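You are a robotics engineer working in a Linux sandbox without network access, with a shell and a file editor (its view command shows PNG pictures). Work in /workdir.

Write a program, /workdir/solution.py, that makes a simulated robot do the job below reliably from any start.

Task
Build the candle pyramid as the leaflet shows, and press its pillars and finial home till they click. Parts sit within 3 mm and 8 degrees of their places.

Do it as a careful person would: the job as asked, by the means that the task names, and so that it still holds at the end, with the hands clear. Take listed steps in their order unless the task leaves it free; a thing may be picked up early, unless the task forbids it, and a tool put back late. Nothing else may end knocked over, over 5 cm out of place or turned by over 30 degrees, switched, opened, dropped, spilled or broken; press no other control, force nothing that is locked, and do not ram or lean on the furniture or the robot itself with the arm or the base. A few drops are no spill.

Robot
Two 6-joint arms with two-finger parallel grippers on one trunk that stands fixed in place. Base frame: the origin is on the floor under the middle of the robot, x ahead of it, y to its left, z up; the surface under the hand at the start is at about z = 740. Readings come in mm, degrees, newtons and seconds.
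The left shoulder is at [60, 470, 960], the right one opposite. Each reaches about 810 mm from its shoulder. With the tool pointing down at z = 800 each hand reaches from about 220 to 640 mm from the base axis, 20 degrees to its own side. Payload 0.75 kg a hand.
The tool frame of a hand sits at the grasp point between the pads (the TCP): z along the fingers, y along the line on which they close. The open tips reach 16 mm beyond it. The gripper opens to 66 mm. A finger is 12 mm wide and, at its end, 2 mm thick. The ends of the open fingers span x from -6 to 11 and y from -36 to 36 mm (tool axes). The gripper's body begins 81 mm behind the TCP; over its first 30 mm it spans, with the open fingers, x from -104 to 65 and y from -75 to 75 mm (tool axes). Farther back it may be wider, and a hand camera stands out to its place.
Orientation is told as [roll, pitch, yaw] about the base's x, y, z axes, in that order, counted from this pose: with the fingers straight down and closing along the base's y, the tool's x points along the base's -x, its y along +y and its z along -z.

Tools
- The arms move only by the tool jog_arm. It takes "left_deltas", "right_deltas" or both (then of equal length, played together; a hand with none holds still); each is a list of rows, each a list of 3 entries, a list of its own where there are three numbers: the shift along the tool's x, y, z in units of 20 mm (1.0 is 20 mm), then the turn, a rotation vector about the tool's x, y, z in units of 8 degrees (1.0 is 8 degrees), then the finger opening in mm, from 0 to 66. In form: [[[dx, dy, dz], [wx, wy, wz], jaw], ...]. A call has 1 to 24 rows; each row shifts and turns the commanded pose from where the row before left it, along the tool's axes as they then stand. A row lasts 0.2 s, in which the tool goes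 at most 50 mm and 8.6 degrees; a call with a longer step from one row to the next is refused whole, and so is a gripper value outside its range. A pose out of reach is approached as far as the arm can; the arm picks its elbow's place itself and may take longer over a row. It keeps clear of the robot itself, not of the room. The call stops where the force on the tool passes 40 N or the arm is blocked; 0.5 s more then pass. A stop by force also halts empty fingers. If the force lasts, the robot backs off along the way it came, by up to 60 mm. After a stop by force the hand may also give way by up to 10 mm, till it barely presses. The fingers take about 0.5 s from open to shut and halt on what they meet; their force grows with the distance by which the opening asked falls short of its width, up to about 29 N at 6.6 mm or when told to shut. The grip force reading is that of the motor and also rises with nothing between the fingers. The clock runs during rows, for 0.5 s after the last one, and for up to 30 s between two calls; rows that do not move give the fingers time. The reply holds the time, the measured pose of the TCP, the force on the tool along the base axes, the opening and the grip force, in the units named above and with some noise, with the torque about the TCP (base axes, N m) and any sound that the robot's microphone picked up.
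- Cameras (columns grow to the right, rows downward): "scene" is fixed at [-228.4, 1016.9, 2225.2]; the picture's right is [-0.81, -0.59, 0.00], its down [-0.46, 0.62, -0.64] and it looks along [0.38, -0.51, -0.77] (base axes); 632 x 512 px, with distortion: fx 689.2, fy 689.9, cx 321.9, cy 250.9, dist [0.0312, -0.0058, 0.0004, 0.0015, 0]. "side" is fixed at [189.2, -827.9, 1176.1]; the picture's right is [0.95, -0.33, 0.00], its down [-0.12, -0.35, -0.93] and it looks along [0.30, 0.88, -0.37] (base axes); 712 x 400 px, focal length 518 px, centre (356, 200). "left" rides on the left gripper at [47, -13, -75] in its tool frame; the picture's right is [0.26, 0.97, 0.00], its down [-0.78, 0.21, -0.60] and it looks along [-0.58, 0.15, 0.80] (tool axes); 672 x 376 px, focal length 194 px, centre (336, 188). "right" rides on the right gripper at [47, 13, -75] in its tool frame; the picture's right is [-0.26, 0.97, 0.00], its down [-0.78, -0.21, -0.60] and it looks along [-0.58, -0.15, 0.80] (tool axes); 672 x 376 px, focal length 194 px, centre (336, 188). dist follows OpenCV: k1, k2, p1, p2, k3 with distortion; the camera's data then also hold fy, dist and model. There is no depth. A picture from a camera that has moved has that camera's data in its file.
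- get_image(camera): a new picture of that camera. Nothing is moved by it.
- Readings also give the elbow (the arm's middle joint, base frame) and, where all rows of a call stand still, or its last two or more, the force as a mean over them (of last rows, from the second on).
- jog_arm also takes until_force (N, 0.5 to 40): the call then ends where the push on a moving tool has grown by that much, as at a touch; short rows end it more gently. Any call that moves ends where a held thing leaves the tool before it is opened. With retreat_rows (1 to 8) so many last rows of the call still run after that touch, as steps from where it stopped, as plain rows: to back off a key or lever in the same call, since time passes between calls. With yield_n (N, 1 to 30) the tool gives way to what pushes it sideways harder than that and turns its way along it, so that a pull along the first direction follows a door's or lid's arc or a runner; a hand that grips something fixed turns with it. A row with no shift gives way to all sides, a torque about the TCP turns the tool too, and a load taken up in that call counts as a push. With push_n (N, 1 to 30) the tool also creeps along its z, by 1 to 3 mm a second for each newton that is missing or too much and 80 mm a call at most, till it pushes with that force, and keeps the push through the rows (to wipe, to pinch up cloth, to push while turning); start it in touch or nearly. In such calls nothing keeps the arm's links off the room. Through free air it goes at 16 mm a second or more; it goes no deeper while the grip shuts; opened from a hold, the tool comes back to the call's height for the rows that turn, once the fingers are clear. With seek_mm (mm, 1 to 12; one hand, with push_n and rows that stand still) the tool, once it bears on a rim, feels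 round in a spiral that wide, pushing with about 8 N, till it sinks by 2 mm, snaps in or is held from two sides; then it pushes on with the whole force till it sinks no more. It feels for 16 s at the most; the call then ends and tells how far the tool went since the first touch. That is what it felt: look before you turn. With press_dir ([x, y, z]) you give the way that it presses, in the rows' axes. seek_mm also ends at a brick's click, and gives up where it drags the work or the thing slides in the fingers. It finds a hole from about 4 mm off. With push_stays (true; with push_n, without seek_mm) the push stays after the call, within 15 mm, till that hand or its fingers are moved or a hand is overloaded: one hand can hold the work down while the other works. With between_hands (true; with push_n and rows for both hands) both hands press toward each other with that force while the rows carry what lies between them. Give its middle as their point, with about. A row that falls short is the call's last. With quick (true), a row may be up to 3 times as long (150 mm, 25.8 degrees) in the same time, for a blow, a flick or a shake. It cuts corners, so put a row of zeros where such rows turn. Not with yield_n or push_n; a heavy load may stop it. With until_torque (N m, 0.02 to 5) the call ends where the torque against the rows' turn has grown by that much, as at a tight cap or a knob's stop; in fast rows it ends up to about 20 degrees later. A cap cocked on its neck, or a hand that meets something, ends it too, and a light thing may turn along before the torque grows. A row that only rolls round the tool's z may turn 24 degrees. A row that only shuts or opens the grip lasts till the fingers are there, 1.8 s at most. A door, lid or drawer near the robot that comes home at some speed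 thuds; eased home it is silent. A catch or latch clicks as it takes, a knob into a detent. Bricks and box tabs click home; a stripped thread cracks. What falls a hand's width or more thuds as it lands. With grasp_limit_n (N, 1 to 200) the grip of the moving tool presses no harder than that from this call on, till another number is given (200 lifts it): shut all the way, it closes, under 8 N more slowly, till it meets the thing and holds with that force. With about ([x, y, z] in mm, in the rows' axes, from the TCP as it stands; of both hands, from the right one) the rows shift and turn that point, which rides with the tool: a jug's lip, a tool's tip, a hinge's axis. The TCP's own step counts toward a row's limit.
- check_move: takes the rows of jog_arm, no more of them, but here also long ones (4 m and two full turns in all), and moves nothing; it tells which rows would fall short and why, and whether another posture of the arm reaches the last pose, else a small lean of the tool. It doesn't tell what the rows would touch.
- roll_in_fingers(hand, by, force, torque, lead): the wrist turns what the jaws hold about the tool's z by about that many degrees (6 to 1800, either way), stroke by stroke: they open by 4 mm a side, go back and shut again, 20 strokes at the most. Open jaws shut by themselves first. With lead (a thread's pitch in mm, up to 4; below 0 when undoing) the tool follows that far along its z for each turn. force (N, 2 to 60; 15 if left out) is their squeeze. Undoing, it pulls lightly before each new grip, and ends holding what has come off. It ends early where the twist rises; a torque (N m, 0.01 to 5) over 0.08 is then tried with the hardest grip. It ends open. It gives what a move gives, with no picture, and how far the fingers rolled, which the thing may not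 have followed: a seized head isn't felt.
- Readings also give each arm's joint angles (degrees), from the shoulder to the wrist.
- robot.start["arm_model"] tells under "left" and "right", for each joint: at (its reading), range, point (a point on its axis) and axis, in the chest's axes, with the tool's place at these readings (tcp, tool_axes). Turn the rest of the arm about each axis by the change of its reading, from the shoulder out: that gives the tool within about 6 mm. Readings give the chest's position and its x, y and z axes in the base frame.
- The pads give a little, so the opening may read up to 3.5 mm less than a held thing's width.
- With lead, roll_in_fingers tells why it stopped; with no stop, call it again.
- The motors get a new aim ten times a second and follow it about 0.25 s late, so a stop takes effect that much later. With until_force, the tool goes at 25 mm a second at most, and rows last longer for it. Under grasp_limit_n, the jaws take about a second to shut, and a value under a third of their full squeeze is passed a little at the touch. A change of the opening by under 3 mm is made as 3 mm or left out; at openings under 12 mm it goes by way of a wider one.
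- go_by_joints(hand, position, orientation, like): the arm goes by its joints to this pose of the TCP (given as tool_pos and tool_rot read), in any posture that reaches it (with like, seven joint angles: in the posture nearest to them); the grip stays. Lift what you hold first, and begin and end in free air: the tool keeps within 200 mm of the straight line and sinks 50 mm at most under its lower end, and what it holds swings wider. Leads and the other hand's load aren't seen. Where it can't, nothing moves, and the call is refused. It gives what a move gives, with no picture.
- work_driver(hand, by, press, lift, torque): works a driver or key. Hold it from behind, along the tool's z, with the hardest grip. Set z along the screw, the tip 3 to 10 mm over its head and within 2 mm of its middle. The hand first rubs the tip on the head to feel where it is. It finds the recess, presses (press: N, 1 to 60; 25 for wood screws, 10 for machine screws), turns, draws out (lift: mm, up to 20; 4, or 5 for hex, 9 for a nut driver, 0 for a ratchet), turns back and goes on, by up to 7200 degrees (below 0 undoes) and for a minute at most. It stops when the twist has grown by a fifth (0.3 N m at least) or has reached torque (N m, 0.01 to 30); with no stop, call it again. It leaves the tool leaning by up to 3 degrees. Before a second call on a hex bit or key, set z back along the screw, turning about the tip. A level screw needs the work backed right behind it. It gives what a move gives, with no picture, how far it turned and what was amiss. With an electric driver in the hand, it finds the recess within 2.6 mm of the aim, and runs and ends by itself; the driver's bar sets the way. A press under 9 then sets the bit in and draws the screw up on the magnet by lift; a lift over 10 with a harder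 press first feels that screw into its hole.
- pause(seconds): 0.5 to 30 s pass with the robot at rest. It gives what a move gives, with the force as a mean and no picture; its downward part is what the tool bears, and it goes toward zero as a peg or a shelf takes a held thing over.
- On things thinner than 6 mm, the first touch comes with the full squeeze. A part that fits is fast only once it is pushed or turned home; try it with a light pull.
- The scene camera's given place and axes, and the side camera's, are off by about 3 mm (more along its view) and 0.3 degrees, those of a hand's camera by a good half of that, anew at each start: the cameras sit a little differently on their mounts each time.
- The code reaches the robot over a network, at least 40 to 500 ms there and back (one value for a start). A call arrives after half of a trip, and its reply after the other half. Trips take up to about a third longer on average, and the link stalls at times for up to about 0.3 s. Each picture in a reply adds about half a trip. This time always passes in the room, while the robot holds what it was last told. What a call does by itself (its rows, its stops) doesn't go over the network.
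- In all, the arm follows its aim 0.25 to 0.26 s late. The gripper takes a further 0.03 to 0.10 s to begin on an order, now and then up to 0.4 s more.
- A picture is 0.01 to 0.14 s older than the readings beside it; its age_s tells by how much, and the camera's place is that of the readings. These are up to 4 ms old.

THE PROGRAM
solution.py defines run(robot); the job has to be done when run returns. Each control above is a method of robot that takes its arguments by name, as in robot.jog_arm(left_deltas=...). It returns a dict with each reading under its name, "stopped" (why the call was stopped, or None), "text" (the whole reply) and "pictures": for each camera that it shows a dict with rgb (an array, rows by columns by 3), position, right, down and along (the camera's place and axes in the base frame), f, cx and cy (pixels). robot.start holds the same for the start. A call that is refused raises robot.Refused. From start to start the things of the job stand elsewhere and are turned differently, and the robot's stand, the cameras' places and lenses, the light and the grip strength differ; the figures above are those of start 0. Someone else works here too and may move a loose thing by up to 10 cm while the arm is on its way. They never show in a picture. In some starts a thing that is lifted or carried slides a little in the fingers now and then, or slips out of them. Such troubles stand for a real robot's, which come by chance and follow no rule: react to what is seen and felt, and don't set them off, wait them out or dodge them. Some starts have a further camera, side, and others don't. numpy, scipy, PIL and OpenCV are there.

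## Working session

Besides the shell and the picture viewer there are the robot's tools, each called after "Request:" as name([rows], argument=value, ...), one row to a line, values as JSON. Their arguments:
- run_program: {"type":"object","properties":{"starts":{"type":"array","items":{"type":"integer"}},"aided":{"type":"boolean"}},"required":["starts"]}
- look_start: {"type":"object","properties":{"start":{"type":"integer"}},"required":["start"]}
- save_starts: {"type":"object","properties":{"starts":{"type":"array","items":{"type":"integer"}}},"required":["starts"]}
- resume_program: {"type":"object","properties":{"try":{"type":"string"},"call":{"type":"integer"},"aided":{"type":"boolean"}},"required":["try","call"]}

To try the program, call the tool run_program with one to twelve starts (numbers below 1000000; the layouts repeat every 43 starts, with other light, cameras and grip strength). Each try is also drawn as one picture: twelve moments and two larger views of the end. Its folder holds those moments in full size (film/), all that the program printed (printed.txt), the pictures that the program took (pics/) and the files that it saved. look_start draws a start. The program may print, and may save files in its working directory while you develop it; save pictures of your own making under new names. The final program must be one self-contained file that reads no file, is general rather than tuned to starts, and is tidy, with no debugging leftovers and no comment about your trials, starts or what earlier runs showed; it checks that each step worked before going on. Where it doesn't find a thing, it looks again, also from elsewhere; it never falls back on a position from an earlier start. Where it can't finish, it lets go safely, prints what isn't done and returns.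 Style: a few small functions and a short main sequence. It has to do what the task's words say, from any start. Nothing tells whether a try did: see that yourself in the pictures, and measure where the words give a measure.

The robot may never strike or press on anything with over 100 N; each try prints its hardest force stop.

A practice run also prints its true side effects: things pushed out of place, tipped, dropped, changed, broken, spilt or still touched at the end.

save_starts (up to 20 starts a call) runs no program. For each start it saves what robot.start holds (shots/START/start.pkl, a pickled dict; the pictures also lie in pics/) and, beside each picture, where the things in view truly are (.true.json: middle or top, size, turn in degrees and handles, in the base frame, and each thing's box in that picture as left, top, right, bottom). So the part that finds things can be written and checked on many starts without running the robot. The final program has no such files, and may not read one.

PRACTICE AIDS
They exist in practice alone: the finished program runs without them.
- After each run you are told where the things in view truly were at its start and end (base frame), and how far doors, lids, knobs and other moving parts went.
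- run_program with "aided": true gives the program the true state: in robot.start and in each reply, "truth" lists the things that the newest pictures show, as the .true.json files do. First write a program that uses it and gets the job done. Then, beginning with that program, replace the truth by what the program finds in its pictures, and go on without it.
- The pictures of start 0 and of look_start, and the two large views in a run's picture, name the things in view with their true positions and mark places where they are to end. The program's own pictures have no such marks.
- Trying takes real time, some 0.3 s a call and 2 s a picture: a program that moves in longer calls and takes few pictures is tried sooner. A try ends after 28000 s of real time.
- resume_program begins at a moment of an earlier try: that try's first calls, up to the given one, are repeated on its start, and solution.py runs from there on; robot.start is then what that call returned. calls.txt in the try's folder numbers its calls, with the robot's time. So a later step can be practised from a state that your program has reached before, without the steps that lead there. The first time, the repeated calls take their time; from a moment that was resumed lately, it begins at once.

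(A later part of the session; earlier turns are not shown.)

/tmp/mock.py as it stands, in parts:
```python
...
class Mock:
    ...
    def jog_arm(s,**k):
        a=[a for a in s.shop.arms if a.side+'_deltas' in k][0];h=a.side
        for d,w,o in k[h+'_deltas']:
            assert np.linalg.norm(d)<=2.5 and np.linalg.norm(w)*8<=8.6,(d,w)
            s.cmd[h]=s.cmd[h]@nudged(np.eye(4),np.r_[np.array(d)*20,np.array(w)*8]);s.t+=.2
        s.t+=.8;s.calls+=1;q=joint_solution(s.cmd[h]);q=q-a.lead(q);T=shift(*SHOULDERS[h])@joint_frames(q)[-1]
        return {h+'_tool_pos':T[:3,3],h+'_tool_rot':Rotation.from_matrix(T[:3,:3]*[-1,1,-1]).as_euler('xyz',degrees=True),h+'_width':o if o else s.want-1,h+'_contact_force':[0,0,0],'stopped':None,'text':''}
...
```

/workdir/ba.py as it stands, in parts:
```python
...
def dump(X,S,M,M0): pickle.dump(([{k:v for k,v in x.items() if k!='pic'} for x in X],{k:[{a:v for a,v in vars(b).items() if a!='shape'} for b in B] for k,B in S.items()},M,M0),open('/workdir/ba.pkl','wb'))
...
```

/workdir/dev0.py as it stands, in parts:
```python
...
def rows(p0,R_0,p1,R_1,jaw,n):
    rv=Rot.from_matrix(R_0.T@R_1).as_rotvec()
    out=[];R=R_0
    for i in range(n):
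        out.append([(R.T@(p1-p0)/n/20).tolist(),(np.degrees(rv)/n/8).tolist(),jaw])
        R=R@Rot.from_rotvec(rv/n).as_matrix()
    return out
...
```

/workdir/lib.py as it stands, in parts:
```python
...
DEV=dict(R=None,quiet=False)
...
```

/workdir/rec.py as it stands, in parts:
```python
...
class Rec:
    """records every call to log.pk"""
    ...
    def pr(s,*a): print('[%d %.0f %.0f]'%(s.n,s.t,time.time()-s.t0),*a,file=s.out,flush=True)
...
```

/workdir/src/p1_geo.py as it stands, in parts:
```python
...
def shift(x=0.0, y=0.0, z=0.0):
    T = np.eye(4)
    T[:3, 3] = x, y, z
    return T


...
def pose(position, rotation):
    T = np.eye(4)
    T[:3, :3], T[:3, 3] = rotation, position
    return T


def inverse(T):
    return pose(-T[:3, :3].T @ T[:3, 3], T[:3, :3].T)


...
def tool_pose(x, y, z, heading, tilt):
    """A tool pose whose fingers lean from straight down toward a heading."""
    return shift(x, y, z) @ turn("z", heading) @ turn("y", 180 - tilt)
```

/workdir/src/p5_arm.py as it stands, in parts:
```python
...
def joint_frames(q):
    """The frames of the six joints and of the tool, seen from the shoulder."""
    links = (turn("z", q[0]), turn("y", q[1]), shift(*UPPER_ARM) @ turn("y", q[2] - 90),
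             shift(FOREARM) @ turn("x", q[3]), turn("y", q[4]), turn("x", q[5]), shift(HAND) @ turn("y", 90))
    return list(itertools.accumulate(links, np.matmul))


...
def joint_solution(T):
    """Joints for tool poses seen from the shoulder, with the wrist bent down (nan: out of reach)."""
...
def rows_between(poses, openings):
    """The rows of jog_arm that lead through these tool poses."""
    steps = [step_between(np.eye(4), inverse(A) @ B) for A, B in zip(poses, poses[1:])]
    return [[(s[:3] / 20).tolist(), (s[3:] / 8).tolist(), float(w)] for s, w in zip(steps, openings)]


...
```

```bash
cd /workdir; cat runs/010_start4/out.txt | cut -c1-230; echo; echo ======; cat runs/010_start1/out.txt | cut -c1-230 | tail -30
```

```text
[25 32 169] right board [0.6, 0.52, 0.7, 0.56, 0.53, 0.5]
[25 32 169] left board [0.49, 0.55, 0.48, 0.63, 0.65, 0.59]
[25 32 170] found base [485. 129. 755.] [-0.  0.  1.]
[25 32 173] found turntable [327. -94. 767.] [ 0.01 -0.02  1.  ]
[25 32 173] found hub [332. 332. 763.] [-0.  0.  1.]
[25 32 174] found vane [303. 490. 754.] [ 0.02 -0.85  0.53]
[25 32 174] found vane [578. 298. 751.] [-0.03 -0.94  0.34]
[25 32 175] found fir [ 308. -209.  768.] [0.01 0.   1.  ]
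[25 32 175] found toadstool [ 369. -245.  770.] [-0.01  0.    1.  ]
[25 32 176] found snowman [ 522. -319.  766.] [0.   0.01 1.  ]
[25 32 176] found finial [511. 324. 758.] [ 1.   -0.01  0.05]
[25 32 177] STEP 0
[25 32 177] PLAN base left 1.08 grip [ 4.51  0.   25.61] [ 0.14  0.1  -0.98] 11 q [-36.  45.  75. -10.  49.  39.] [-54.  36.  94.   5.  40. -36.]
[27 44 235]    doubted ('turntable', 40, 0.02)
[27 44 235]   pick base (847, 0.49633604504728757) [  3.77  -5.33 -34.55   0.06  -0.39   0.15]
[29 47 248]    doubted ('turntable', 54, 0.07)
[29 47 248]   pick base (909, 0.496782756321473) [  0.95  -3.45 -13.73  -0.07  -0.38  -0.08]
[30 49 258]   close [-1.24  0.02 -1.17 -0.2  -0.13  0.13]
[31 51 265]   width 21.2 21.4
[33 52 278]   held (856, 0.5233326993105735) [-1.11  0.04  0.86 -1.35 -0.82 -4.79] 20.8
[35 56 308]   held (850, 0.506974382030335) [-0.36  0.04  0.07 -0.25 -1.28 -0.38] 20.8
[35 56 308]   hover [ 0.81  5.65 17.42  0.01 -0.73  0.73]
[36 58 322]   aimed [-4.05  1.4   6.36  0.71  0.42  0.12]
[37 58 325]   held (843, 0.5390832383573292) [-0.08 -0.02  0.01 -0.15 -0.11 -0.15] 20.8
[37 58 325]   hover [-3.51  1.02  6.11  0.72  0.27  0.28]
[38 60 337]   aimed [-0.64  0.69  1.32  0.12  0.18  0.2 ]
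[39 60 340]   held (846, 0.555643670502139) [-0.03 -0.03  0.01 -0.07  0.05 -0.08] 20.8
[39 60 340]   hover [-0.36  0.53  0.89  0.13  0.22  0.24]
[40 62 352]   aimed [-0.27  0.83  0.97  0.33  0.03 -0.3 ]
[41 62 357]   held (845, 0.5363941156011474) [-0.03 -0.03  0.01 -0.03  0.   -0.03] 20.8
[41 62 357]   hover [-0.44  0.94  0.95  0.38  0.04 -0.21]
[42 64 371]   aimed [-0.57  0.36  1.24  0.04  0.3   0.23]
[43 64 375]   held (839, 0.5500043907358106) [-0.03 -0.03  0.01 -0.01  0.01 -0.01] 20.4
[43 64 375]   hover [-0.53  0.36  1.13  0.02  0.33  0.26]
[44 67 392]   down [ 0.1  -0.07 -0.97 -0.16 -0.03  0.11] [-3.4  4.   9.3]
[45 67 395]   held (843, 0.5458129021642965) [-0.01  0.01  0.03 -0.21  0.15 -0.2 ] 20.4
[45 67 395]   seen [-0.02  0.23 -0.67  0.1  -0.02  0.31]
[46 69 407]   opened [-0.51 -2.17 -0.82 -0.18 -0.24  0.01]
[48 70 420] PUT base (845, 0.5101665147082846) [-0.04  0.47 -0.    0.    0.    0.29] base [359.96  84.47 123.29]
[48 70 420] STEP 1
[48 70 420] PLAN turntable right 0.64 grip [ 9.65  0.   33.64] [ 0.28  0.   -0.96] 12 q [ 58.  29. 105. -14.  37.  53.] [60. 55. 51.  4. 59. -3.]
[51 79 469]   pick turntable (407, 0.5295790682173744) [  9.21  -1.08 -34.25   0.2   -0.57  -0.01]
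[53 81 483]   pick turntable (395, 0.48168602642617503) [  5.88   3.07 -14.74   0.41  -0.35  -0.26]
[54 83 493]   close [-1.64 -0.64 -0.4  -0.23 -0.17 -0.07]
[55 84 503]   width 14.0 15.2
[57 86 516]   held (395, 0.6320035199889557) [-1.05 -0.42  0.57  1.28 -0.94  0.16] 14.0
[59 89 542]   held (394, 0.44342242283410077) [-0.08 -0.05  0.17  0.14 -0.33  0.09] 14.0
[59 89 542]   hover [ 0.24 -3.3  31.08 -0.04 -0.02 -0.11]
[60 91 553]   aimed [ 0.16 -2.02 19.52 -0.37  0.28 -0.07]
[61 91 557]   held (395, 0.500872639246487) [-0.    0.01  0.03 -0.05  0.06  0.09] 14.0
[61 91 557]   hover [ 0.44 -1.96 19.41 -0.39  0.38 -0.16]
[62 93 568]   aimed [-0.09 -0.4  14.36 -0.29  0.13 -0.11]
[63 93 571]   held (395, 0.5110785182723304) [-0.01  0.    0.03  0.04  0.01  0.05] 14.0
[63 93 571]   hover [-0.1  -0.28 14.11 -0.33  0.17 -0.19]
[64 95 584]   down [ 0.41  0.73 -1.64  0.01 -0.04  0.46] [-0.5 -0.8 13.2]
[65 95 588]   held (396, 0.4886111190187021) [ 0.07  0.02 -0.    0.    0.35  0.16] 14.0
[65 95 588]   seen [ 0.17  0.5  -1.6  -0.25  0.22  0.3 ]
[66 97 600]   opened [-0.97 -0.57 -4.01  0.1  -0.01 -0.11]
[68 99 615] PUT turntable (373, 0.6178694827687145) [-0.09  0.43 -1.15  0.14  0.18 -0.67] base [360.53  85.16 123.5 ]
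[68 99 615] STEP 9
[68 99 615] PLAN pillar right 0.12 grip [48.36  0.   90.94] [ 0.47  0.   -0.88] 7 q [36. 47. 61. -1. 46.  9.] [65. 51. 51.  1. 51.  4.]
[70 102 638]   pick pillar (212, 0.5463332429144483) [ 12.93   9.13 -32.37   0.14  -0.05  -0.01]
[72 105 652]   pick pillar (246, 0.51438644594675) [  4.43   3.64 -16.8   -0.31   0.44   0.18]
[73 106 658]   close [-1.13  0.58  0.37 -0.12  0.31 -0.24]
[74 108 667]   width 13.6 16
[76 110 686]   held (227, 0.4822724407910511) [-1.06 -0.09  0.5  -0.11 -0.81 -0.22] 13.6
[78 113 715]   held (217, 0.49903565502319275) [-0.04  0.03 -0.03 -0.04  0.04 -0.09] 13.6
[78 113 715]   hover [-3.14  3.5  42.11  0.77 -0.17  0.65]
[79 116 731]   aimed [-1.58 -0.73 16.48 -0.29  0.2  -0.08]
[80 116 735]   held (207, 0.45581143290885506) [-0.02 -0.02 -0.02 -0.    0.02 -0.16] 13.6
[80 116 735]   hover [-1.78 -1.04 16.14 -0.41  0.25  0.12]
[81 118 750]   aimed [-1.09 -1.11 14.13 -0.15  0.14 -0.01]
[82 118 754]   held (211, 0.44703042472946075) [ 0.08  0.02 -0.04 -0.01  0.17  0.03] 13.6
[82 118 754]   hover [-1.37 -1.7  14.22 -0.31  0.36 -0.04]
[83 120 765]   aimed [-0.45  0.29 15.58  0.01  0.17 -0.14]
[84 120 768]   held (211, 0.44847490970868814) [-0.02  0.01 -0.03  0.01 -0.02 -0.01] 13.6
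[84 120 768]   hover [-0.49  0.22 15.65  0.05  0.18 -0.1 ]
[85 122 781]   aimed [-0.27  0.04 12.32  0.   -0.26  0.34]
[86 122 785]   held (203, 0.4448754316639122) [-0.22 -0.05  0.13  0.05 -0.28 -0.07] 13.6
[86 122 785]   hover [-0.1  -0.03 11.47  0.12 -0.41  0.39]
[87 124 802]   down [ 1.19  3.36  1.29  0.7  -0.39  0.13] [-0.6 -0.5  6.2]
[88 124 806] confirm pillar 214 0.38 -> 214 0.43
[88 124 806]   held (214, 0.3833790531048986) [ 0.14 -0.13 -0.19  0.04  0.29 -0.34] 13.6
[88 124 806]   seen [ 1.2   2.36  1.41  0.36 -0.42  0.45]
[89 128 833]   pushed [  7.02  16.18 -25.27   3.28  -1.38   0.28] [ 1.8  0.8 18.4]
[90 128 838]    doubted ('pillar', 147, 0.16)
[90 128 838] confirm pillar 147 0.16 -> 185 0.2
[90 128 838] TROUBLE pillar it slipped out of the fingers
[90 128 838] STEP 10
[90 128 838] PLAN pillar right 0.17 grip [48.36  0.   90.94] [ 0.47  0.   -0.88] 12 q [27. 35. 81.  4. 37. -3.] [66. 50. 52.  1. 51.  4.]
[91 133 873] >> None heard: snap
[91 133 873]   astray [ 0.16  2.38 -0.05 -3.94  1.37  2.05]
[92 133 875]   pick pillar (215, 0.585281391054138) [17.86 17.05 -6.25  3.97 -2.03  0.04]
[94 135 886]   pick pillar (234, 0.6149123442082715) [  7.66   3.52 -13.94   0.36  -0.04  -0.  ]
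[95 136 897]   close [-1.57 -0.8   0.5  -0.19 -0.21  0.2 ]
[96 138 909]   width 13.6 16
[98 139 925]   held (217, 0.5735969813517263) [-1.24 -0.38  0.23  0.47 -1.16 -0.17] 13.6
[100 144 957]    doubted ('base', 434, 0.03) ('turntable', 308, 0.03)
[100 144 957] confirm pillar 202 0.38 -> 198 0.28
[100 144 957]   held (202, 0.38477346532258155) [-0.15 -0.28 -0.03  0.36  0.05 -0.27] 13.6
[100 144 957]   hover [-1.13  0.39 33.79 -0.25 -0.7   0.37]
[101 146 972]   aimed [-1.12  0.12 18.56 -0.21 -0.11  0.1 ]
[102 146 975]    doubted ('base', 453, 0.02) ('turntable', 340, 0.03)
[102 146 975] confirm pillar 203 0.37 -> 200 0.32
[102 146 975]   held (203, 0.37002292728682507) [-0.07 -0.05 -0.14  0.11 -0.02 -0.06] 13.6
[102 146 975]   hover [-0.67 -0.81 18.06 -0.32 -0.14  0.14]
[103 148 986]   aimed [ 1.01 -1.63  9.63 -0.37  0.45 -0.2 ]
[104 148 989]    doubted ('base', 480, 0.02) ('turntable', 350, 0.03)
[104 148 989] confirm pillar 195 0.34 -> 185 0.31
[104 148 989]   held (195, 0.3408912111533001) [-0.03  0.06 -0.11 -0.08 -0.06 -0.05] 13.6
[104 148 989]   hover [ 1.19 -1.24  9.41 -0.2   0.49 -0.12]
[105 151 1004]   aimed [ 0.15 -3.56  7.9  -0.59  0.52 -0.44]
[106 151 1008]    doubted ('base', 488, 0.02) ('turntable', 350, 0.03)
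[106 151 1008] confirm pillar 195 0.32 -> 180 0.28
[106 151 1008]   held (195, 0.3202156036035416) [ 0.01  0.1  -0.14 -0.1  -0.01 -0.03] 13.6
[106 151 1008]   hover [-0.26 -3.59  8.23 -0.6   0.63 -0.32]
[107 153 1021]   aimed [ 1.8   0.15 11.78  0.14 -0.01 -0.12]
[108 153 1025]    doubted ('base', 469, 0.02) ('turntable', 349, 0.03)
[108 153 1026] confirm pillar 194 0.36 -> 190 0.31
[108 153 1026]   held (194, 0.3626558775718943) [-0.03  0.12 -0.04 -0.13 -0.05  0.02] 13.6
[108 153 1026]   hover [ 1.61  0.37 12.2   0.19  0.06 -0.08]
[109 156 1046]   down [ 6.33  2.96  4.64  0.87 -0.45 -0.35] [-0.1 -4.   8.1]
[110 156 1050]    doubted ('base', 491, 0.02) ('turntable', 360, 0.03)
[110 156 1050] confirm pillar 201 0.31 -> 186 0.33
[110 156 1050]   held (201, 0.31297832972724) [-0.03  0.43 -0.01 -0.56 -0.08  0.19] 13.6
[110 156 1050]   seen [ 5.77  3.69  4.62  1.21 -0.   -0.31]
[111 161 1080]   pushed [17.86 21.31 -1.93  5.39 -1.92 -0.39] [ 0.8 -5.6 26.7]
[112 161 1084]    doubted ('base', 492, 0.01) ('turntable', 365, 0.03)
[112 161 1084] confirm pillar 204 0.29 -> 218 0.33
[112 161 1084]   held (204, 0.2856220897130457) [ 0.09  0.06 -0.22 -0.04  0.07  0.06] 13.6
[112 161 1084]   seen [17.62 21.43 -1.88  5.39 -1.85 -0.41]
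[113 163 1101]   opened [ -8.07 -12.74 -47.51  -4.69   2.1   -0.31]
[114 165 1117]   astray [ 0.49  2.24  1.6  -0.08 -0.57 -1.02]
[115 165 1121]    doubted ('base', 703, 0.02) ('turntable', 492, 0.05) ('pillar', 222, 0.04)
[115 165 1121] confirm pillar 222 0.04 -> 225 0.05
[115 165 1121] PUT pillar (222, 0.04061767638042804) [17.62 21.43 -1.88  5.39 -1.85 -0.41] base [360.19  85.14 123.3 ]
[115 165 1121] STEP 11
[115 165 1121] PLAN yoke left 0.84 grip [-21.56   0.     7.02] [ 0.07  0.   -1.  ] 10 q [-11.  33. 101.  -1.  41. -11.] [-51.  24.  91.  -3.  60.   8.]
[118 174 1169]   pick yoke (392, 0.6415520642349158) [  4.38   4.94 -37.27  -0.15   0.33   0.34]
[120 177 1184]   pick yoke (449, 0.6372560347622881) [  0.01   3.13 -18.71  -0.03   0.59   0.05]
[121 180 1194]   close [ 1.37  2.01  0.66 -0.09  0.45 -0.05]
[122 181 1206]   width 15.2 16
[124 183 1228]   held (366, 0.7138132471148135) [-1.17  0.35  0.19 -1.47  0.14 -0.65] 15.2
[126 188 1259]    doubted ('base', 532, 0.04) ('turntable', 131, 0.03)
[126 188 1259]   held (285, 0.5394659662836525) [-0.03  0.    0.17 -0.55 -0.28  0.17] 14.8
[126 188 1259]   hover [ 1.75 -0.54 33.07 -0.34 -0.57  0.21]
[127 190 1271]   aimed [ 0.29 -0.85 21.16 -0.17  0.17  0.08]
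[128 190 1274]    doubted ('base', 547, 0.04) ('turntable', 138, 0.05)
[128 190 1274]   held (279, 0.5558394287130985) [-0.04  0.05  0.16 -0.48 -0.08  0.02] 14.8
[128 190 1274]   hover [ 0.33 -0.63 20.55  0.07 -0.24  0.03]
[129 192 1285]   aimed [ 0.29 -0.42 14.81 -0.06  0.07 -0.05]
[130 192 1288]    doubted ('base', 552, 0.03) ('turntable', 145, 0.04)
[130 192 1288]   held (272, 0.574103560187905) [-0.03  0.02  0.14 -0.42 -0.07  0.06] 14.8
[130 192 1288]   hover [ 0.19 -0.1  14.87  0.13 -0.28 -0.07]
[131 194 1300]   down [-0.18  0.86 -5.8  -0.01  0.06  0.09] [ 0.4 -0.5  1.4]
[132 194 1303]    doubted ('base', 513, 0.04) ('turntable', 137, 0.07) ('pillar', 45, 0.06)
[132 194 1303]   held (264, 0.5936832766459708) [-0.03  0.01  0.1  -0.45 -0.08  0.07] 14.8
[132 194 1303]   seen [-0.09  0.94 -6.01  0.16 -0.37  0.11]
[133 197 1314]   opened [-0.2   0.04 -1.05  0.08  0.07 -0.05]
[135 198 1325]    doubted ('base', 568, 0.04) ('turntable', 178, 0.04) ('pillar', 42, 0.09) ('yoke', 270, 0.03)
[135 198 1325] confirm yoke 270 0.03 -> 310 0.06
[135 198 1325] PUT yoke (270, 0.03183259918189184) [-0.09  0.94 -6.01  0.16 -0.37  0.11] base [359.85  85.1  123.42]
[135 198 1325] STEP 12
[135 198 1325] PLAN spindle right 1.48 grip [ 53.52   0.   100.66] [ 0.47  0.   -0.88] 7 q [20. 30. 89. -0. 37.  7.] [ 64.  43.  59. -14.  56.  40.]
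[138 206 1363]   pick spindle (148, 0.636742915001359) [ 25.72   7.7  -22.01   2.51  -1.64   0.35]
[140 208 1375]   pick spindle (172, 0.6244357788608557) [17.93  5.29 -3.26  2.6  -1.34  0.33]
[141 210 1383]   close [-14.94   2.88  -4.45  -2.02  -1.97   0.39]
[142 211 1390]   width 0.0 14.4
[144 214 1403] TROUBLE spindle the grip missed
[144 214 1404] PLAN spindle right 1.48 grip [ 53.52   0.   100.66] [ 0.47  0.   -0.88] 7 q [20. 30. 89. -1. 37.  7.] [ 65.  43.  59. -14.  56.  40.]
[146 216 1419]   pick spindle (130, 0.3256344947787974) [ 20.41  11.17 -22.52   2.19  -1.36   0.66]
[146 216 1419] confirm spindle 130 0.33 -> 141 0.66
[148 219 1432]   pick spindle (157, 0.6188235599599765) [11.07  8.75 -8.03  2.19 -0.63  3.76]
[149 221 1443]   close [-8.85  4.49 -3.77 -1.77 -1.08 -0.03]
[150 222 1454]   width 22.0 14.4
[152 225 1469] TROUBLE spindle the grip missed
[152 225 1469] STEP 13
[152 225 1469] TROUBLE hub no grip that would do
[152 225 1469] TROUBLE hub no grip that would do
[152 225 1469] STEP 14
[152 225 1470] PLAN vane left 1.47 grip [-11.78   0.     6.8 ] [ 0.41 -0.   -0.91] 8 q [ 15.  51.  67. -28.  69. -62.] [-30.  24. 119.   5.  59.  12.]
[155 232 1515]   pick vane (208, 0.706265140725309) [ -0.47 -15.75 -32.3    2.14  -0.54  -0.26]
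[157 234 1529]   pick vane (230, 0.6990483646671871) [  1.98  -5.95 -13.43   0.13  -0.22   0.06]
[158 236 1539]   close [-0.44 -1.55 -0.6   0.3  -0.02  0.01]
[159 238 1554]   width 4.0 5
[161 239 1574]   held (188, 0.7097059070091644) [ 0.77 -0.02  0.14 -0.08  0.86 -0.07] 4.0
[163 245 1623]    doubted ('base', 369, 0.07) ('turntable', 65, 0.05) ('pillar', 63, 0.01)
[163 245 1623]   held (189, 0.6623255269042099) [-0.16  0.07  0.47  0.22  0.36  0.06] 4.0
[163 245 1623]   hover [ 3.47 -0.03 34.11  0.25  0.53  0.07]
[164 247 1636]   aimed [ 2.23 -2.16 22.85 -0.19 -0.17  0.07]
[165 247 1639]    doubted ('base', 350, 0.07) ('turntable', 40, 0.04) ('pillar', 61, 0.0)
[165 247 1639]   held (187, 0.6573548677141664) [-0.08  0.06  0.29  0.08  0.2   0.01] 4.0
[165 247 1639]   hover [ 2.25 -2.09 22.59 -0.08  0.08  0.05]
[166 249 1651]   aimed [ 1.58 -0.85 18.17  0.01 -0.2   0.04]
[167 249 1654]    doubted ('base', 320, 0.06) ('pillar', 57, 0.0)
[167 249 1654]   held (189, 0.6668817541561077) [-0.05  0.05  0.26  0.03  0.22 -0.03] 4.0
[167 249 1654]   hover [ 1.09 -0.55 17.39  0.18  0.06  0.14]
[168 251 1667]   aimed [ 0.47 -1.42 16.46 -0.2  -0.08  0.34]
[169 251 1670]    doubted ('base', 328, 0.07) ('pillar', 54, 0.0)
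[169 251 1670]   held (189, 0.6592183766686247) [-0.06  0.04  0.17  0.04  0.19 -0.01] 4.0
[169 251 1670]   hover [ 0.1  -1.12 15.7  -0.05  0.18  0.36]
[170 253 1682]   aimed [ 0.08 -0.5  14.98 -0.04 -0.11  0.1 ]
[171 253 1687]    doubted ('base', 318, 0.07) ('pillar', 51, 0.0)
[171 253 1687]   held (191, 0.6663303547056525) [-0.05  0.04  0.17  0.01  0.16 -0.  ] 4.0
[171 253 1687]   hover [ 0.27 -0.46 14.35  0.02  0.05  0.07]
[172 256 1713]   down [-0.58  0.01  0.03 -0.24  0.01 -0.13] [-2.5  1.3 19.9]
[173 256 1718]    doubted ('base', 286, 0.05) ('pillar', 28, 0.0)
[173 256 1718]   held (189, 0.6962386327228579) [-0.22  0.02  0.38  0.15 -0.33  0.03] 4.0
[173 256 1718]   seen [-0.48 -0.32 -0.06 -0.61 -0.12 -0.17]
[174 258 1734]   opened [-1.17  1.44 -4.09  0.57  0.11  0.53]
[176 260 1745]    doubted ('base', 209, 0.06)
[176 260 1745] PUT vane (197, 0.6423391939666209) [-0.07 -0.16 -0.04 -1.79 -0.4   0.1 ] base [359.88  85.08 123.42]
[176 260 1745] STEP 20
[176 260 1745] TROUBLE finial no grip that would do
[176 260 1746] TROUBLE finial no grip that would do

======
[25 30 160] right board [0.63, 0.59, 0.67, 0.66, 0.66, 0.58]
[25 30 160] left board [0.69, 0.62, 0.59, 0.64, 0.64, 0.57]
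[25 30 161] found base [593. -18. 756.] [ 0. -0.  1.]
[25 30 163] found turntable [ 432. -240.  769.] [0.01 0.   1.  ]
[25 30 164] found hub [416. 132. 763.] [-0.  0.  1.]
[25 30 165] found vane [345. 384. 750.] [ 0.06 -0.97  0.24]
[25 30 165] found fir [ 361. -366.  769.] [ 0. -0.  1.]
[25 30 165] found toadstool [ 528. -455.  770.] [0. 0. 1.]
[25 30 166] found snowman [ 538. -392.  774.] [ 0.01 -0.    1.  ]
[25 30 166] found finial [612. 176. 758.] [ 1.   -0.    0.07]
[25 30 166] STEP 0
[25 30 167] PLAN base right 2.62 grip [13.    0.   22.52] [ 0.33  0.37 -0.87] 11 q [40. 60. 51.  4. 39. -7.] [ 59.  43.  86. -38.  35.  72.]
[27 42 226]   pick base (852, 0.466214397045152) [ 15.68   9.23 -30.78  -0.33  -0.21  -0.34]
[29 44 236]   pick base (904, 0.43860165597900924) [  6.86   6.88 -11.36   0.35  -0.23  -0.16]
[30 45 244]   close [-0.29  1.58  1.07 -0.11 -0.22 -0.07]
[31 47 253]   width 21.6 21.4
[33 48 266]   held (799, 0.5211022006574885) [-0.18 -0.15  1.07  0.29 -1.37  0.08] 21.6
[34 52 290] >> stopped in row 7 (right hand): the arm was blocked; the commanded pose is now the measured one stops so far: 1 stopped in row 7 (right hand): the arm was blocked; the commanded pose is now the measured one
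[34 52 290] TROUBLE base stopped in row 7 (right hand): the arm was blocked; the commanded pose is now the measured one
```

```bash
cd /workdir; cat tools.py vt.py | head -150; cat /tmp/t15.py; cat /tmp/t14.py; cat /tmp/t6.py; ls runs/010_start4; ls runs/010_start4/film | head -20
```

```text
import cv2, numpy as np, pickle, json, sys
def load(s): return pickle.load(open(f'/workdir/shots/{s}/start.pkl','rb'))
def bgr(p): return np.ascontiguousarray(p['rgb'][:,:,::-1])
def up(im,k,inter=cv2.INTER_CUBIC): return cv2.resize(im,None,fx=k,fy=k,interpolation=inter)
def grid(ims,n):
    h=max(i.shape[0] for i in ims); w=max(i.shape[1] for i in ims)
    rows=(len(ims)+n-1)//n
    G=np.zeros((rows*h,n*w,3),np.uint8)
    for k,i in enumerate(ims):
        if i.ndim==2: i=cv2.cvtColor(i,cv2.COLOR_GRAY2BGR)
        G[k//n*h:k//n*h+i.shape[0],k%n*w:k%n*w+i.shape[1]]=i
    return G
def truth(s): return json.load(open(f'/workdir/shots/{s%43}/pics/000_scene.true.json'))['things']
def proj(p,X):
    X=np.asarray(X,float)-p['position'];z=X@p['along'];x=X@p['right']/z;y=X@p['down']/z
    if 'dist' in p:
        k1,k2,p1,p2,k3=p['dist'];r=x*x+y*y;g=1+k1*r+k2*r*r+k3*r**3
        x,y=x*g+2*p1*x*y+p2*(r+2*x*x),y*g+p1*(r+2*y*y)+2*p2*x*y
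    return np.stack([p['cx']+p['f']*x,p['cy']+p.get('fy',p['f'])*y],-1)
def ortho(p,o,yaw,z,xr,yr,res):
    c,s=np.cos(np.radians(yaw)),np.sin(np.radians(yaw))
    a,b=np.meshgrid(np.arange(xr[1],xr[0],-res),np.arange(yr[1],yr[0],-res),indexing='ij')
    X=np.stack([o[0]+c*a-s*b,o[1]+s*a+c*b,0*a+z],-1);uv=proj(p,X).astype('f4')
    return cv2.remap(bgr(p),uv[...,0],uv[...,1],cv2.INTER_CUBIC)
def runlog(run): return pickle.load(open(f'/workdir/runs/{run}/log.pkl','rb'))
def runpics(run): return [e['pic'] for e in runlog(run) if e['kind']=='pic']
def show(P,idx,name='a',k=2.0,box=(90,376,130,542),n=3):
    ims=[]
    for i in idx:
        im=bgr(P[i])
        im=up(im[::-1,::-1][box[0]:box[1],box[2]:box[3]],k) if im.shape[0]==376 else cv2.resize(im,(int((box[3]-box[2])*k),int((box[1]-box[0])*k)))
        cv2.putText(im,str(i),(5,25),0,1,(0,255,255),2);ims.append(im)
    cv2.imwrite(f'/workdir/v/{name}.png',grid(ims,n))
def face(p,c,w,h,res,gamma=1.0):
    """view re-projected with a virtual camera aimed at c, world z up; scale is mm at c"""
    c=np.array(c,float);v=c-p['position'];v/=np.linalg.norm(v);r=np.cross(v,[0,0,1]);r/=np.linalg.norm(r);u=np.cross(r,v)
    a,b=np.meshgrid(np.arange(-w/2,w/2,res),np.arange(h/2,-h/2,-res))
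    uv=proj(p,c+a[...,None]*r+b[...,None]*u).astype('f4')
    im=cv2.remap(bgr(p),uv[...,0],uv[...,1],cv2.INTER_CUBIC)
    return (255*(im/255.)**gamma).astype('u1')
from lib import *
from tools import *
import kin
def fingers(tool,w): return [Body('finger',tool@shift(0,w/2)),Body('other finger',tool@shift(0,-w/2))]
def toolpose(r,h): return pose(*kin.pose(r,h))
def flat(x,y,z,yaw): return shift(x,y,z)@turn('z',yaw)
def truth_bodies(s):
    t=truth(s);B=[]
    get=lambda n:[x for x in t if x['name']==n]
    c=get('pyramid candle');yaw=c[0]['yaw']+90;m=np.mean([x['centre'] for x in c],0)
    R=flat(m[0],m[1],748,yaw);B.append(Body('right board',R))
    for a in CANDLE_STANDS:B.append(Body('candle',R@shift(*a)))
    for a in PILLAR_STANDS:B.append(Body('pillar',R@shift(*a)))
    B.append(Body('spindle',R@shift(*SPINDLE_STAND)))
    y=get('yoke')[0];Lb=flat(*y['centre'][:2],748,y['yaw']);B.append(Body('left board',Lb));B.append(Body('yoke',Lb@shift(0,0,8)))
    for n,k in (('pyramid base','base'),('turntable','turntable'),('wooden fir','fir'),('toadstool','toadstool'),('snowman','snowman'),('rotor hub','hub')):
        for x in get(n):
            if x['tilt']<3:B.append(Body(k,flat(*x['centre'][:2],x['foot_top_z'][0],x['yaw'])))
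    for k,x in enumerate(get('vane')):
        if x['tilt']<4 and abs(x['centre'][2]-766)<2:B.append(Body('vane',Lb@VANE_STANDS[k]))
    return B
def overlay(view,E,k=3,box=None,col=None,gamma=.7):
    im=(255*(np.clip(view.rgb[...,::-1],0,255)/255)**gamma).astype('u1');im=up(im,k)
    for i,(u,v) in enumerate(E.uv):
        c=(255,255,0) if col is None else (255*float(col[i]),255*float(col[i]),255*float(1-col[i]))
        cv2.circle(im,(int(((u+.5)*k-.5)*8),int(((v+.5)*k-.5)*8)),7,c,-1,cv2.LINE_AA,3)
    im=im[::-1,::-1]
    if box is not None: im=im[int(box[0]*k):int(box[1]*k),int(box[2]*k):int(box[3]*k)]
    return np.ascontiguousarray(im)
def coarse(view,B,want,rng=22):
    E=Edges(view,B,want);m=E.colour[:,0]!=E.colour[:,1];E.keep(m&(E.colour!=BLACK).all(1))
    if len(E.uv)<30: return 0
    E.keep(np.arange(len(E.uv))%max(1,len(E.uv)//350)==0)
    P=np.concatenate([E.uv-2*E.across,E.uv+2*E.across]);C=np.r_[E.colour[:,0],E.colour[:,1]]
    d=np.c_[(P-view.centre)/view.f,np.ones(len(P))];n=len(E.uv)
    c=np.zeros(3)
    for st,r in ((.8,(7,7,3)),(.3,(3,3,4))):
        g=np.mgrid[-r[0]:r[0]+1,-r[1]:r[1]+1,-r[2]:r[2]+1].reshape(3,-1).T*[st,st,st*1.6]+c
        Rm=Rotation.from_rotvec(g,degrees=True).as_matrix()
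        uv=view.pixels(np.einsum('ni,kij->knj',d,Rm)*100);a=view.agreement(uv,C)
        sc=(a[:,:n]*a[:,n:]).mean(1)-0.0005*(g**2).sum(1);c=g[sc.argmax()]
    view.T=view.T@pose(np.zeros(3),Rotation.from_rotvec(c,degrees=True).as_matrix())
    return sc.max()
def fitcam(view,B,want,prior=(8,8,8,3,3,3),passes=(3,1.5,.8)):
    T0=view.T.copy();W=np.diag(1/np.array(prior,float)**2)
    for s0 in passes:
        E=Edges(view,B,want);E.keep((E.colour!=BLACK).all(1))
        if len(E.uv)<10: return None
        off,st=E.evidence(view);J=-E.jacobian(view,view.T[:3,3]);d=np.zeros(6);d0=step_between(T0,view.T)
        for sg in np.geomspace(s0,max(s0/2.5,.6),6):
            miss,w=soft_match(off,st,J@d,sg);H=(J*w[:,None]).T@J
            d+=np.linalg.solve(H+W,(J*w[:,None]).T@miss-W@(d+d0))
        view.T=nudged(view.T,d)
    return E,w,miss,H
def fitbody(views,occ,b,prior=(8,8,4,15,15,15),passes=(5,3,1.5,.8)):
    T0=b.T.copy();W=np.diag(5/np.array(prior,float)**2)
    for s0 in passes:
        c=apply(b.T,b.shape.middle);Es=[Edges(v,[b]+o,[0]) for v,o in zip(views,occ)]
        Z=[(*E.evidence(v),E.jacobian(v,c)) for E,v in zip(Es,views) if len(E.uv)]
        if not Z:return 0,0
        off,st,J=(np.concatenate(z) for z in zip(*Z));d=np.zeros(6)
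        for sg in np.geomspace(s0,max(s0/2.5,.6),5):
            miss,w=soft_match(off,st,J@d,sg);H=(J*w[:,None]).T@J;d+=np.linalg.solve(H+W,(J*w[:,None]).T@miss-W@d)
        b.T=nudged(b.T@shift(*b.shape.middle),d)@shift(*-b.shape.middle)
    return w.mean(),len(w)
from t1 import *
def moves(run):
    """every jog: side, q before, q after, aim before, aim after, force"""
    out=[];cmd={};q={};ok={}
    for r in records(run):
        if r['name']=='start':
            for h in SHOULDERS:
                q[h]=qof(r['reply'],h);cmd[h]=joint_frames(q[h]+friction_band(q[h])[0])[-1];ok[h]=True
        if r['name']=='jog_arm' and 'reply' in r:
            h='left' if 'left_deltas' in r['args'] else 'right';A=[joint_solution(cmd[h])]
            for d,w,o in r['args'][h+'_deltas']:
                cmd[h]=cmd[h]@nudged(np.eye(4),np.r_[np.array(d)*20,np.array(w)*8]);A.append(joint_solution(cmd[h]))
            q1=qof(r['reply'],h)
            if r['reply']['stopped'] or 'push_n' in r['args'] or 'out of reach' in r['reply']['text']: ok[h]=False
            if ok[h]: out.append(dict(h=h,q0=q[h],q1=q1,A=np.array(A),f=np.array(r['reply'][h+'_contact_force']),m=np.array(r['reply'][h+'_moment']),n=r['n'],run=run,w=r['reply'][h+'_width'],o=o))
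            q[h]=q1
    return out
def qof(r,h):
    spin=Rotation.from_euler('xyz',r[h+'_tool_rot'],degrees=True).as_matrix()
    return joint_solution(inverse(shift(*SHOULDERS[h]))@pose(r[h+'_tool_pos'],spin*[-1,1,-1]))
if __name__=='__main__':
    M=[m for s in (7,11,5,21,4,18,1) for m in moves(f'010_start{s}')];pickle.dump(M,open('/tmp/moves.pkl','wb'))
    ims=[]
    for j in range(6):
        im=np.full((330,440,3),255,'u1');cv2.line(im,(220,0),(220,330),(200,200,200));cv2.line(im,(0,165),(440,165),(200,200,200));ys=[.5,2,1.5,.7,1,.5][j]
        for m in M:
            if m['f'][2]>5.5: continue
            d=m['A'][-1,j]-m['A'][0,j];e=m['A'][-1,j]-m['q1'][j];e0=m['A'][0,j]-m['q0'][j]
            if abs(d)<1e-6: continue
            x=np.sign(d)*np.log10(1+abs(d)/.05)/3.3
            cv2.circle(im,(int(220+220*x),int(165-165*e/ys)),2,(0,0,220) if e0>friction_band(m['q0'])[0][j] else (220,0,0),-1)
        cv2.putText(im,'J%d +-%.1f'%(j+1,ys),(5,20),0,.6,(0,0,0));ims.append(im)
    cv2.imwrite('/workdir/v/a.png',grid(ims,3))
from t1 import *
import lib
class Replay:
    def __init__(s,run):
        s.start,S=survey_data(run);s.S=list(S);s.first=True
    def jog_arm(s,**k):
        h='left' if 'left_deltas' in k else 'right'
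        return s.S[0][1] if s.S[0][0]==h else s.start|dict(stopped=None,text='')
    def get_image(s,camera): return dict(pictures={camera:s.S.pop(0)[2]})
def shop_of(s,run=None):
    shop=Workshop(Replay(run or f'009_start{s}'));shop.survey();return shop
if __name__=='__main__':
  DEV['quiet']=True
  for s in eval(sys.argv[1]):
    t0=time.time();shop=shop_of(s);o=[]
    for b in shop.bodies:
        if b.parent is None and b.kind in LOOSE_KINDS:
            tr=[x for x in truth(s) if x['name'].endswith(b.kind)];e=min([np.linalg.norm(x['centre'][:2]-b.middle[:2]) for x in tr]+[99])
            o.append('%s e%.0f'%(b.kind[:4],e)+(' %s'%b.T[2,:3].round(2) if b.kind=='vane' else ' t%.0f'%angle_between(b.T[:3,2],UP)))
    print(s,'%.1fs'%(time.time()-t0),[b.kind for b in shop.missing],*o)
    for a in shop.arms:a.robot=None
    pickle.dump(shop,open(f'/tmp/shop{s}.pkl','wb'))
from t2 import *
def detect(s,run=None):
    B,arms,V,bodies=calibrate(s,run);t0=time.time();log=[]
    VL=[v for v in V if v.arm.side=='left'];outline=Sweep(V,bodies,(100,900,-900,900),1).table_outline();sw=Sweep(VL,bodies,(200,800,-300,340),4)
    b,sc=best_fit('base',sw.guesses('base',1,depth_inside(outline,sw.xy.reshape(-1,2))>90),VL,bodies);log.append('base %.2f'%sc)
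    T=flat(*b.T[:2,3],740,bearing(b.T[:3,0]));bodies.append(B.reset(Body('base',T),(10,10,.05,.02,.02,3)))
    for v in V[::-1]:
        a=v.arm;a.assume(v.q);own=bodies[a.side=='left']
        refine(B,v,a.camera,bodies+a.fingers,[b for b in bodies if own not in b.lineage()])
    for v in V:
        a=v.arm;a.assume(v.q);v.T=a.camera.T;v.hand=[Body(f.kind,f.T) for f in a.fingers]
    b,sc=best_fit('leaflet',Sweep(V,bodies,(560,920,-350,400),9).guesses('leaflet',1),V,bodies);bodies.append(b);log.append('leaf %.2f %s'%(sc,step_between(np.eye(4),b.T).round(1)))
    n=0;pass
    for S in VANE_STANDS:
        T=bodies[1].T@S;b,sc=best_fit('vane',[T],V,bodies);d=step_between(T,b.T)
        if sc>.45 and np.abs(d).max()<5: bodies.append(b);n+=1
    sw=Sweep(V,bodies);xy=sw.xy.reshape(-1,2);ok=(depth_inside(outline,xy)>5)&(apply(inverse([b for b in bodies if b.kind=='leaflet'][0].T),np.c_[xy,0*xy[:,0]+740])[:,0]<0);log.append('\n   ')
    for k in ['turntable','hub','fir','toadstool','snowman','finial']+['vane']*(6-n):
        g=sw.guesses(k,6 if k=='vane' else 3,ok);b,sc=best_fit(k,g,V,bodies);b.sc=sc;bodies.append(b);sw.erase(b)
        tr=[x for x in truth(s) if x['name'].endswith(k)];e=min([np.linalg.norm(x['centre'][:2]-b.middle[:2]) for x in tr]+[99])
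        log.append('%s %.2f e%.0f'%(k[:4],sc,e)+(' %s'%b.T[2,:3].round(2) if k=='vane' else ' t%.0f'%angle_between(b.T[:3,2],UP)))
    print(s,'%.1fs'%(time.time()-t0),*log)
    return B,arms,V,bodies
def sheet(V,bodies,B2,size=130):
    ims=[]
    for b in B2:
        for v in (best_views(V,b.middle,3)*3)[:3]:
            E=Edges(v,bodies+v.hand,[bodies.index(b)]);c=v.project(b.middle);r=max(12,1.15*b.shape.radius*v.f/apply(inverse(v.T),b.middle)[2]);k=size/(2*r)
            M=np.array([[k,0,size/2-k*c[0]],[0,k,size/2-k*c[1]]]);im=cv2.warpAffine(np.clip(v.rgb[...,::-1],0,255).astype('u1'),M,(size,size),flags=cv2.INTER_CUBIC)
            for u in E.uv@M[:,:2].T+M[:,2]: cv2.circle(im,(int(u[0]*8),int(u[1]*8)),5,(255,120,0),-1,cv2.LINE_AA,3)
            ims.append(im)
    return ims
if __name__=='__main__':
    ims=[]
    for s in eval(sys.argv[1]):
        B,arms,V,bodies=detect(s);ims+=sheet(V,bodies,[b for b in bodies if b.kind=='finial' or b.kind=='vane' and b.T[2,2]<.99])
    cv2.imwrite('/workdir/v/a.png',grid(ims,12))
calls.txt
ck0.pkl
ck1.pkl
ck10.pkl
ck11.pkl
ck12.pkl
ck13.pkl
ck14.pkl
ck20.pkl
ck9.pkl
film
film.png
log.pk
out.txt
pics
printed.txt
solution.py
00_0s.png
01_17s.png
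02_44s.png
03_62s.png
04_81s.png
05_102s.png
06_114s.png
07_135s.png
08_163s.png
09_194s.png
10_228s.png
11_260s.png
```

```bash
cd /workdir; grep -n -A32 "STEP 9" runs/010_start18/out.txt | cut -c1-200; grep -n ">>" runs/010_start*/out.txt | cut -c1-220; cat runs/010_start4/printed.txt | tail; sed -n 85,95p runs/010_start4/calls.txt | cut -c1-300
```

```text
76:[71 100 668] STEP 9
77-[71 100 668] PLAN pillar right 0.18 grip [48.36  0.   90.94] [ 0.47  0.   -0.88] 12 q [22. 38. 76. -2. 38.  8.] [47. 33. 83. -2. 36.  6.]
78-[73 103 689]   pick pillar (208, 0.569829337487989) [ 14.73   6.68 -32.87   0.07  -0.11  -0.  ]
79-[75 105 701]   pick pillar (233, 0.5363114528546659) [  7.07   2.43 -15.85  -0.26   0.13  -0.18]
80-[76 106 709]   close [ 0.27 -0.66 -0.74 -0.    0.19  0.21]
81-[77 108 718]   width 13.5 16
82-[79 109 734] confirm pillar 218 0.4 -> 222 0.42
83-[79 109 734]   held (218, 0.4036420237651122) [-1.29 -0.06  0.89  0.05 -0.95 -0.04] 13.5
84-[81 112 761]   held (210, 0.42292155738252935) [-0.12 -0.01  0.21 -0.02  0.19  0.  ] 13.5
85-[81 112 761]   hover [ 0.89  1.05 33.37  0.23  0.2   0.31]
86-[82 114 769]   aimed [-0.2  -0.81 20.99 -0.04  0.29  0.33]
87-[83 114 772]    doubted ('finial', 32, 0.2)
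88-[83 114 772]   held (207, 0.4623816662915585) [-0.08 -0.    0.14  0.    0.1   0.02] 13.5
89-[83 114 772]   hover [-0.56 -0.75 20.51 -0.19  0.44  0.31]
90-[84 115 783]   aimed [ 0.18 -0.36 16.05 -0.22  0.11  0.21]
91-[85 115 785]    doubted ('finial', 26, 0.24)
92-[85 115 785]   held (206, 0.45204855511866354) [-0.09  0.01  0.1  -0.    0.06  0.04] 13.5
93-[85 115 785]   hover [-0.13 -0.51 15.86 -0.23  0.17  0.25]
94-[86 117 799]   aimed [-1.18  1.1  12.84  0.04  0.01  0.19]
95-[87 117 802]    doubted ('finial', 25, 0.14)
96-[87 117 802]   held (206, 0.44343669357714505) [-0.03  0.01  0.05  0.03  0.13  0.1 ] 13.5
97-[87 117 802]   hover [-1.69  0.73 12.89 -0.06  0.12  0.09]
98-[88 119 815]   aimed [ 0.92 -0.08 15.22 -0.24 -0.08  0.12]
99-[89 119 817]    doubted ('finial', 30, 0.22)
100-[89 119 817]   held (206, 0.44890653982631246) [-0.06  0.02  0.12 -0.02  0.03  0.04] 13.5
101-[89 119 817]   hover [ 0.87 -0.27 15.52 -0.2  -0.02  0.07]
102-[90 122 832]   down [ 1.34  0.31  0.05  0.48 -0.59 -0.21] [0.4 0.3 4.9]
103-[91 122 835]    doubted ('finial', 20, 0.23)
104-[91 122 835]   held (203, 0.4217037109549776) [-0.07  0.09  0.06 -0.07  0.01  0.15] 13.5
105-[91 122 835]   seen [ 0.87  0.18  0.02  0.57 -0.46 -0.25]
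106-[92 126 873] >> None heard: snap
107-[92 126 873]   pushed [ 11.67  10.88 -32.23   2.47  -2.14  -0.16] [ 0.9 -0.1 16.2]
108-[93 126 877]    doubted ('base', 531, 0.23) ('pillar', 131, 0.09)
runs/010_start1/out.txt:18:[34 52 290] >> stopped in row 7 (right hand): the arm was blocked; the commanded pose is now the measured one stops so far: 1 stopped in row 7 (right hand): the arm was blocked; the commanded p
runs/010_start18/out.txt:106:[92 126 873] >> None heard: snap
runs/010_start18/out.txt:149:[114 154 1083] >> stopped in row 2 (right hand): it sank and bears again, or is held from two sides; the commanded pose is now the measured one the right tool went since the first touch: [-6.
runs/010_start18/out.txt:253:[173 233 1604] >> None heard: thud
runs/010_start18/out.txt:290:[196 262 1809] >> None heard: thud
runs/010_start21/out.txt:93:[93 131 862] >> None the right tool went since the first touch: [-0.5, 0.2, -2.1]
runs/010_start4/out.txt:91:[91 133 873] >> None heard: snap
ok 259.5
85 121.8 s jog_arm
86 122.1 s get_image
87 124.1 s jog_arm
88 124.4 s get_image
89 128.1 s jog_arm
90 128.3 s get_image
91 132.6 s jog_arm
92 132.9 s get_image
93 134.6 s jog_arm
94 134.8 s get_image
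95 136.4 s jog_arm
```

View /workdir/runs/010_start4/film.png

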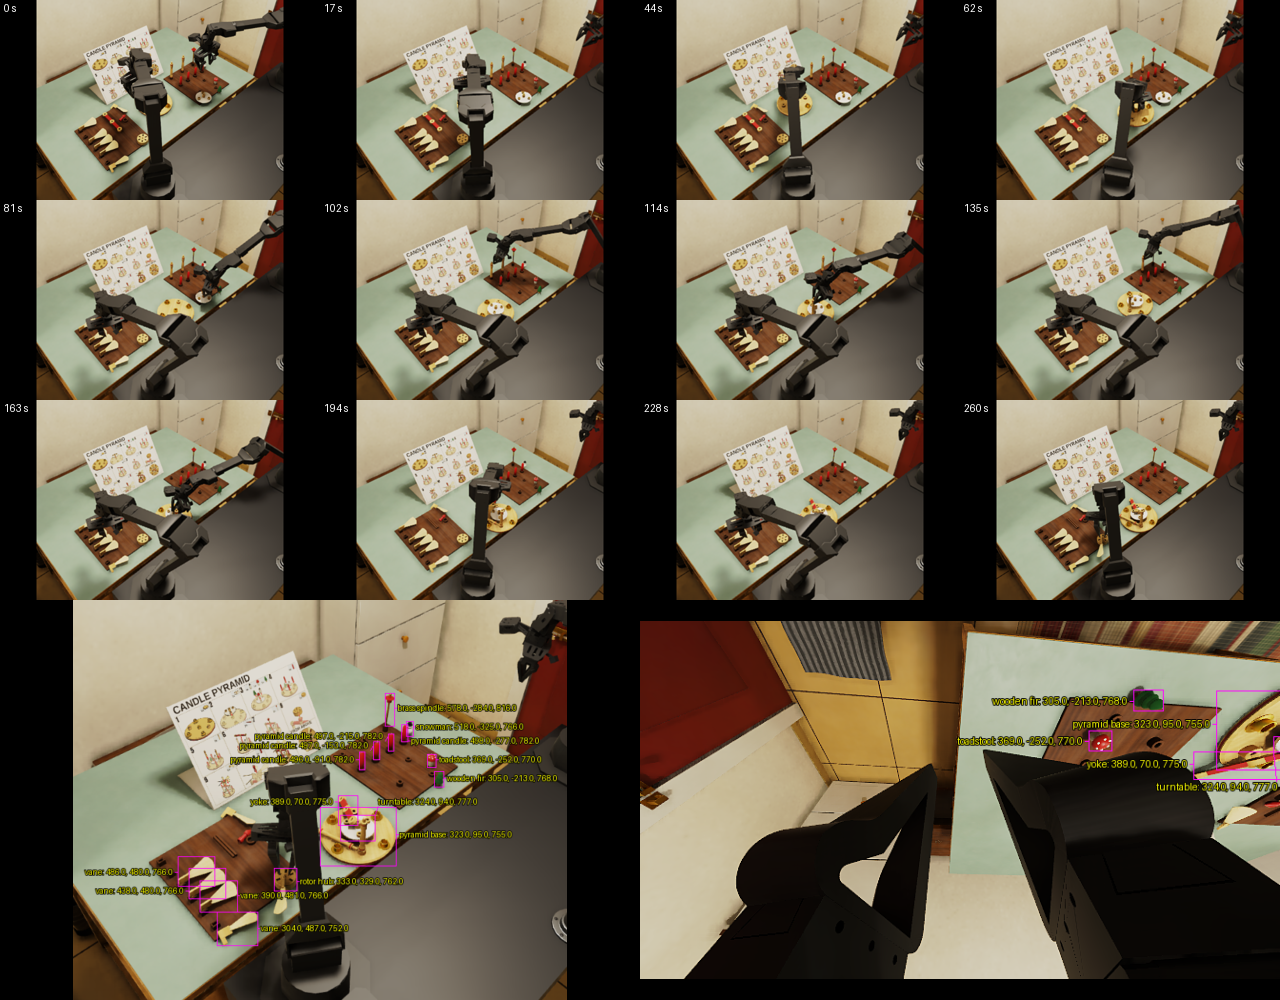

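```bash
cd /workdir; cp solution.py /tmp/sol_010.py; cat > solution.py <<'EOF'
import sys; sys.path.insert(0,'/workdir')
from lib import *
from rec import Rec
import traceback
def qof(r,h):
    spin=Rotation.from_euler('xyz',r[h+'_tool_rot'],degrees=True).as_matrix()
    return joint_solution(inverse(shift(*SHOULDERS[h]))@pose(r[h+'_tool_pos'],spin*[-1,1,-1]))
def run(robot):
    R=DEV['R']=Rec(robot);start=int(os.getcwd().split('start')[-1]);rng=np.random.default_rng(start);D=[]
    try:
        aim={}
        x,y,z,tilt=[(560,250,900,28),(500,230,900,15),(450,200,880,40)][(start//43)%3]
        for h,s in (('left',1),('right',-1)):
            T=tool_pose(x,s*y,z,-s*28,tilt)
            r=R.go_by_joints(hand=h,position=T[:3,3].tolist(),orientation=Rotation.from_matrix(T[:3,:3]*[-1,1,-1]).as_euler('xyz',degrees=True).tolist())
            aim[h]=joint_solution(inverse(shift(*SHOULDERS[h]))@T);R.pr(h,aim[h],aim[h]-qof(r,h))
        home={h:a.copy() for h,a in aim.items()}
        r=R.pause(seconds=0.5);D.append(dict(kind='p',t=r['t'],**{h:(aim[h].copy(),qof(r,h),r[h+'_contact_force'],r[h+'_moment']) for h in aim}))
        band=np.array([.14,.6,.42,.1,.22,.07])
        for k in range(130):
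            n=int(rng.choice([1,2,2,4]));rows={}
            big=k%16==15
            for h in aim:
                q=qof(r,h);e=aim[h]-q
                d=rng.choice([0,1,1,2,2],6);sg=np.where(rng.random(6)<.5+np.clip((home[h]-aim[h])/6,-.4,.4),1,-1)
                step=np.where(d==0,0,np.where(d==1,rng.uniform(.02,.25,6),rng.uniform(1,3,6)*band+rng.uniform(0,.3,6)))*sg
                if big: step=sg*rng.uniform(1,3.5,6);n=3
                A=[aim[h]+step*(i/n) for i in range(n+1)];aim[h]=A[-1]
                rows[h+'_deltas']=rows_between([joint_frames(a)[-1] for a in A],[66]*n)
            r=R.jog_arm(**rows);D.append(dict(kind='j',n=n,t=r['t'],**{h:(aim[h].copy(),qof(r,h),r[h+'_contact_force'],r[h+'_moment']) for h in aim}))
            if k%3==0:
                r=R.pause(seconds=0.5 if k%30 else 3);D.append(dict(kind='p',t=r['t'],**{h:(aim[h].copy(),qof(r,h),r[h+'_contact_force'],r[h+'_moment']) for h in aim}))
        for i in range(3):
          for h,s in (('left',1),('right',-1)):
            T=tool_pose(x,s*y,z+(0,30,0)[i],-s*28,tilt)
            r=R.go_by_joints(hand=h,position=T[:3,3].tolist(),orientation=Rotation.from_matrix(T[:3,:3]*[-1,1,-1]).as_euler('xyz',degrees=True).tolist())
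            aim[h]=joint_solution(inverse(shift(*SHOULDERS[h]))@T);R.pr(h,aim[h],aim[h]-qof(r,h),r['t'])
    except Exception: R.pr(traceback.format_exc())
    pickle.dump(D,open('D.pkl','wb'))
    print('ok',R.t)
EOF
```

```text
(no output)
```

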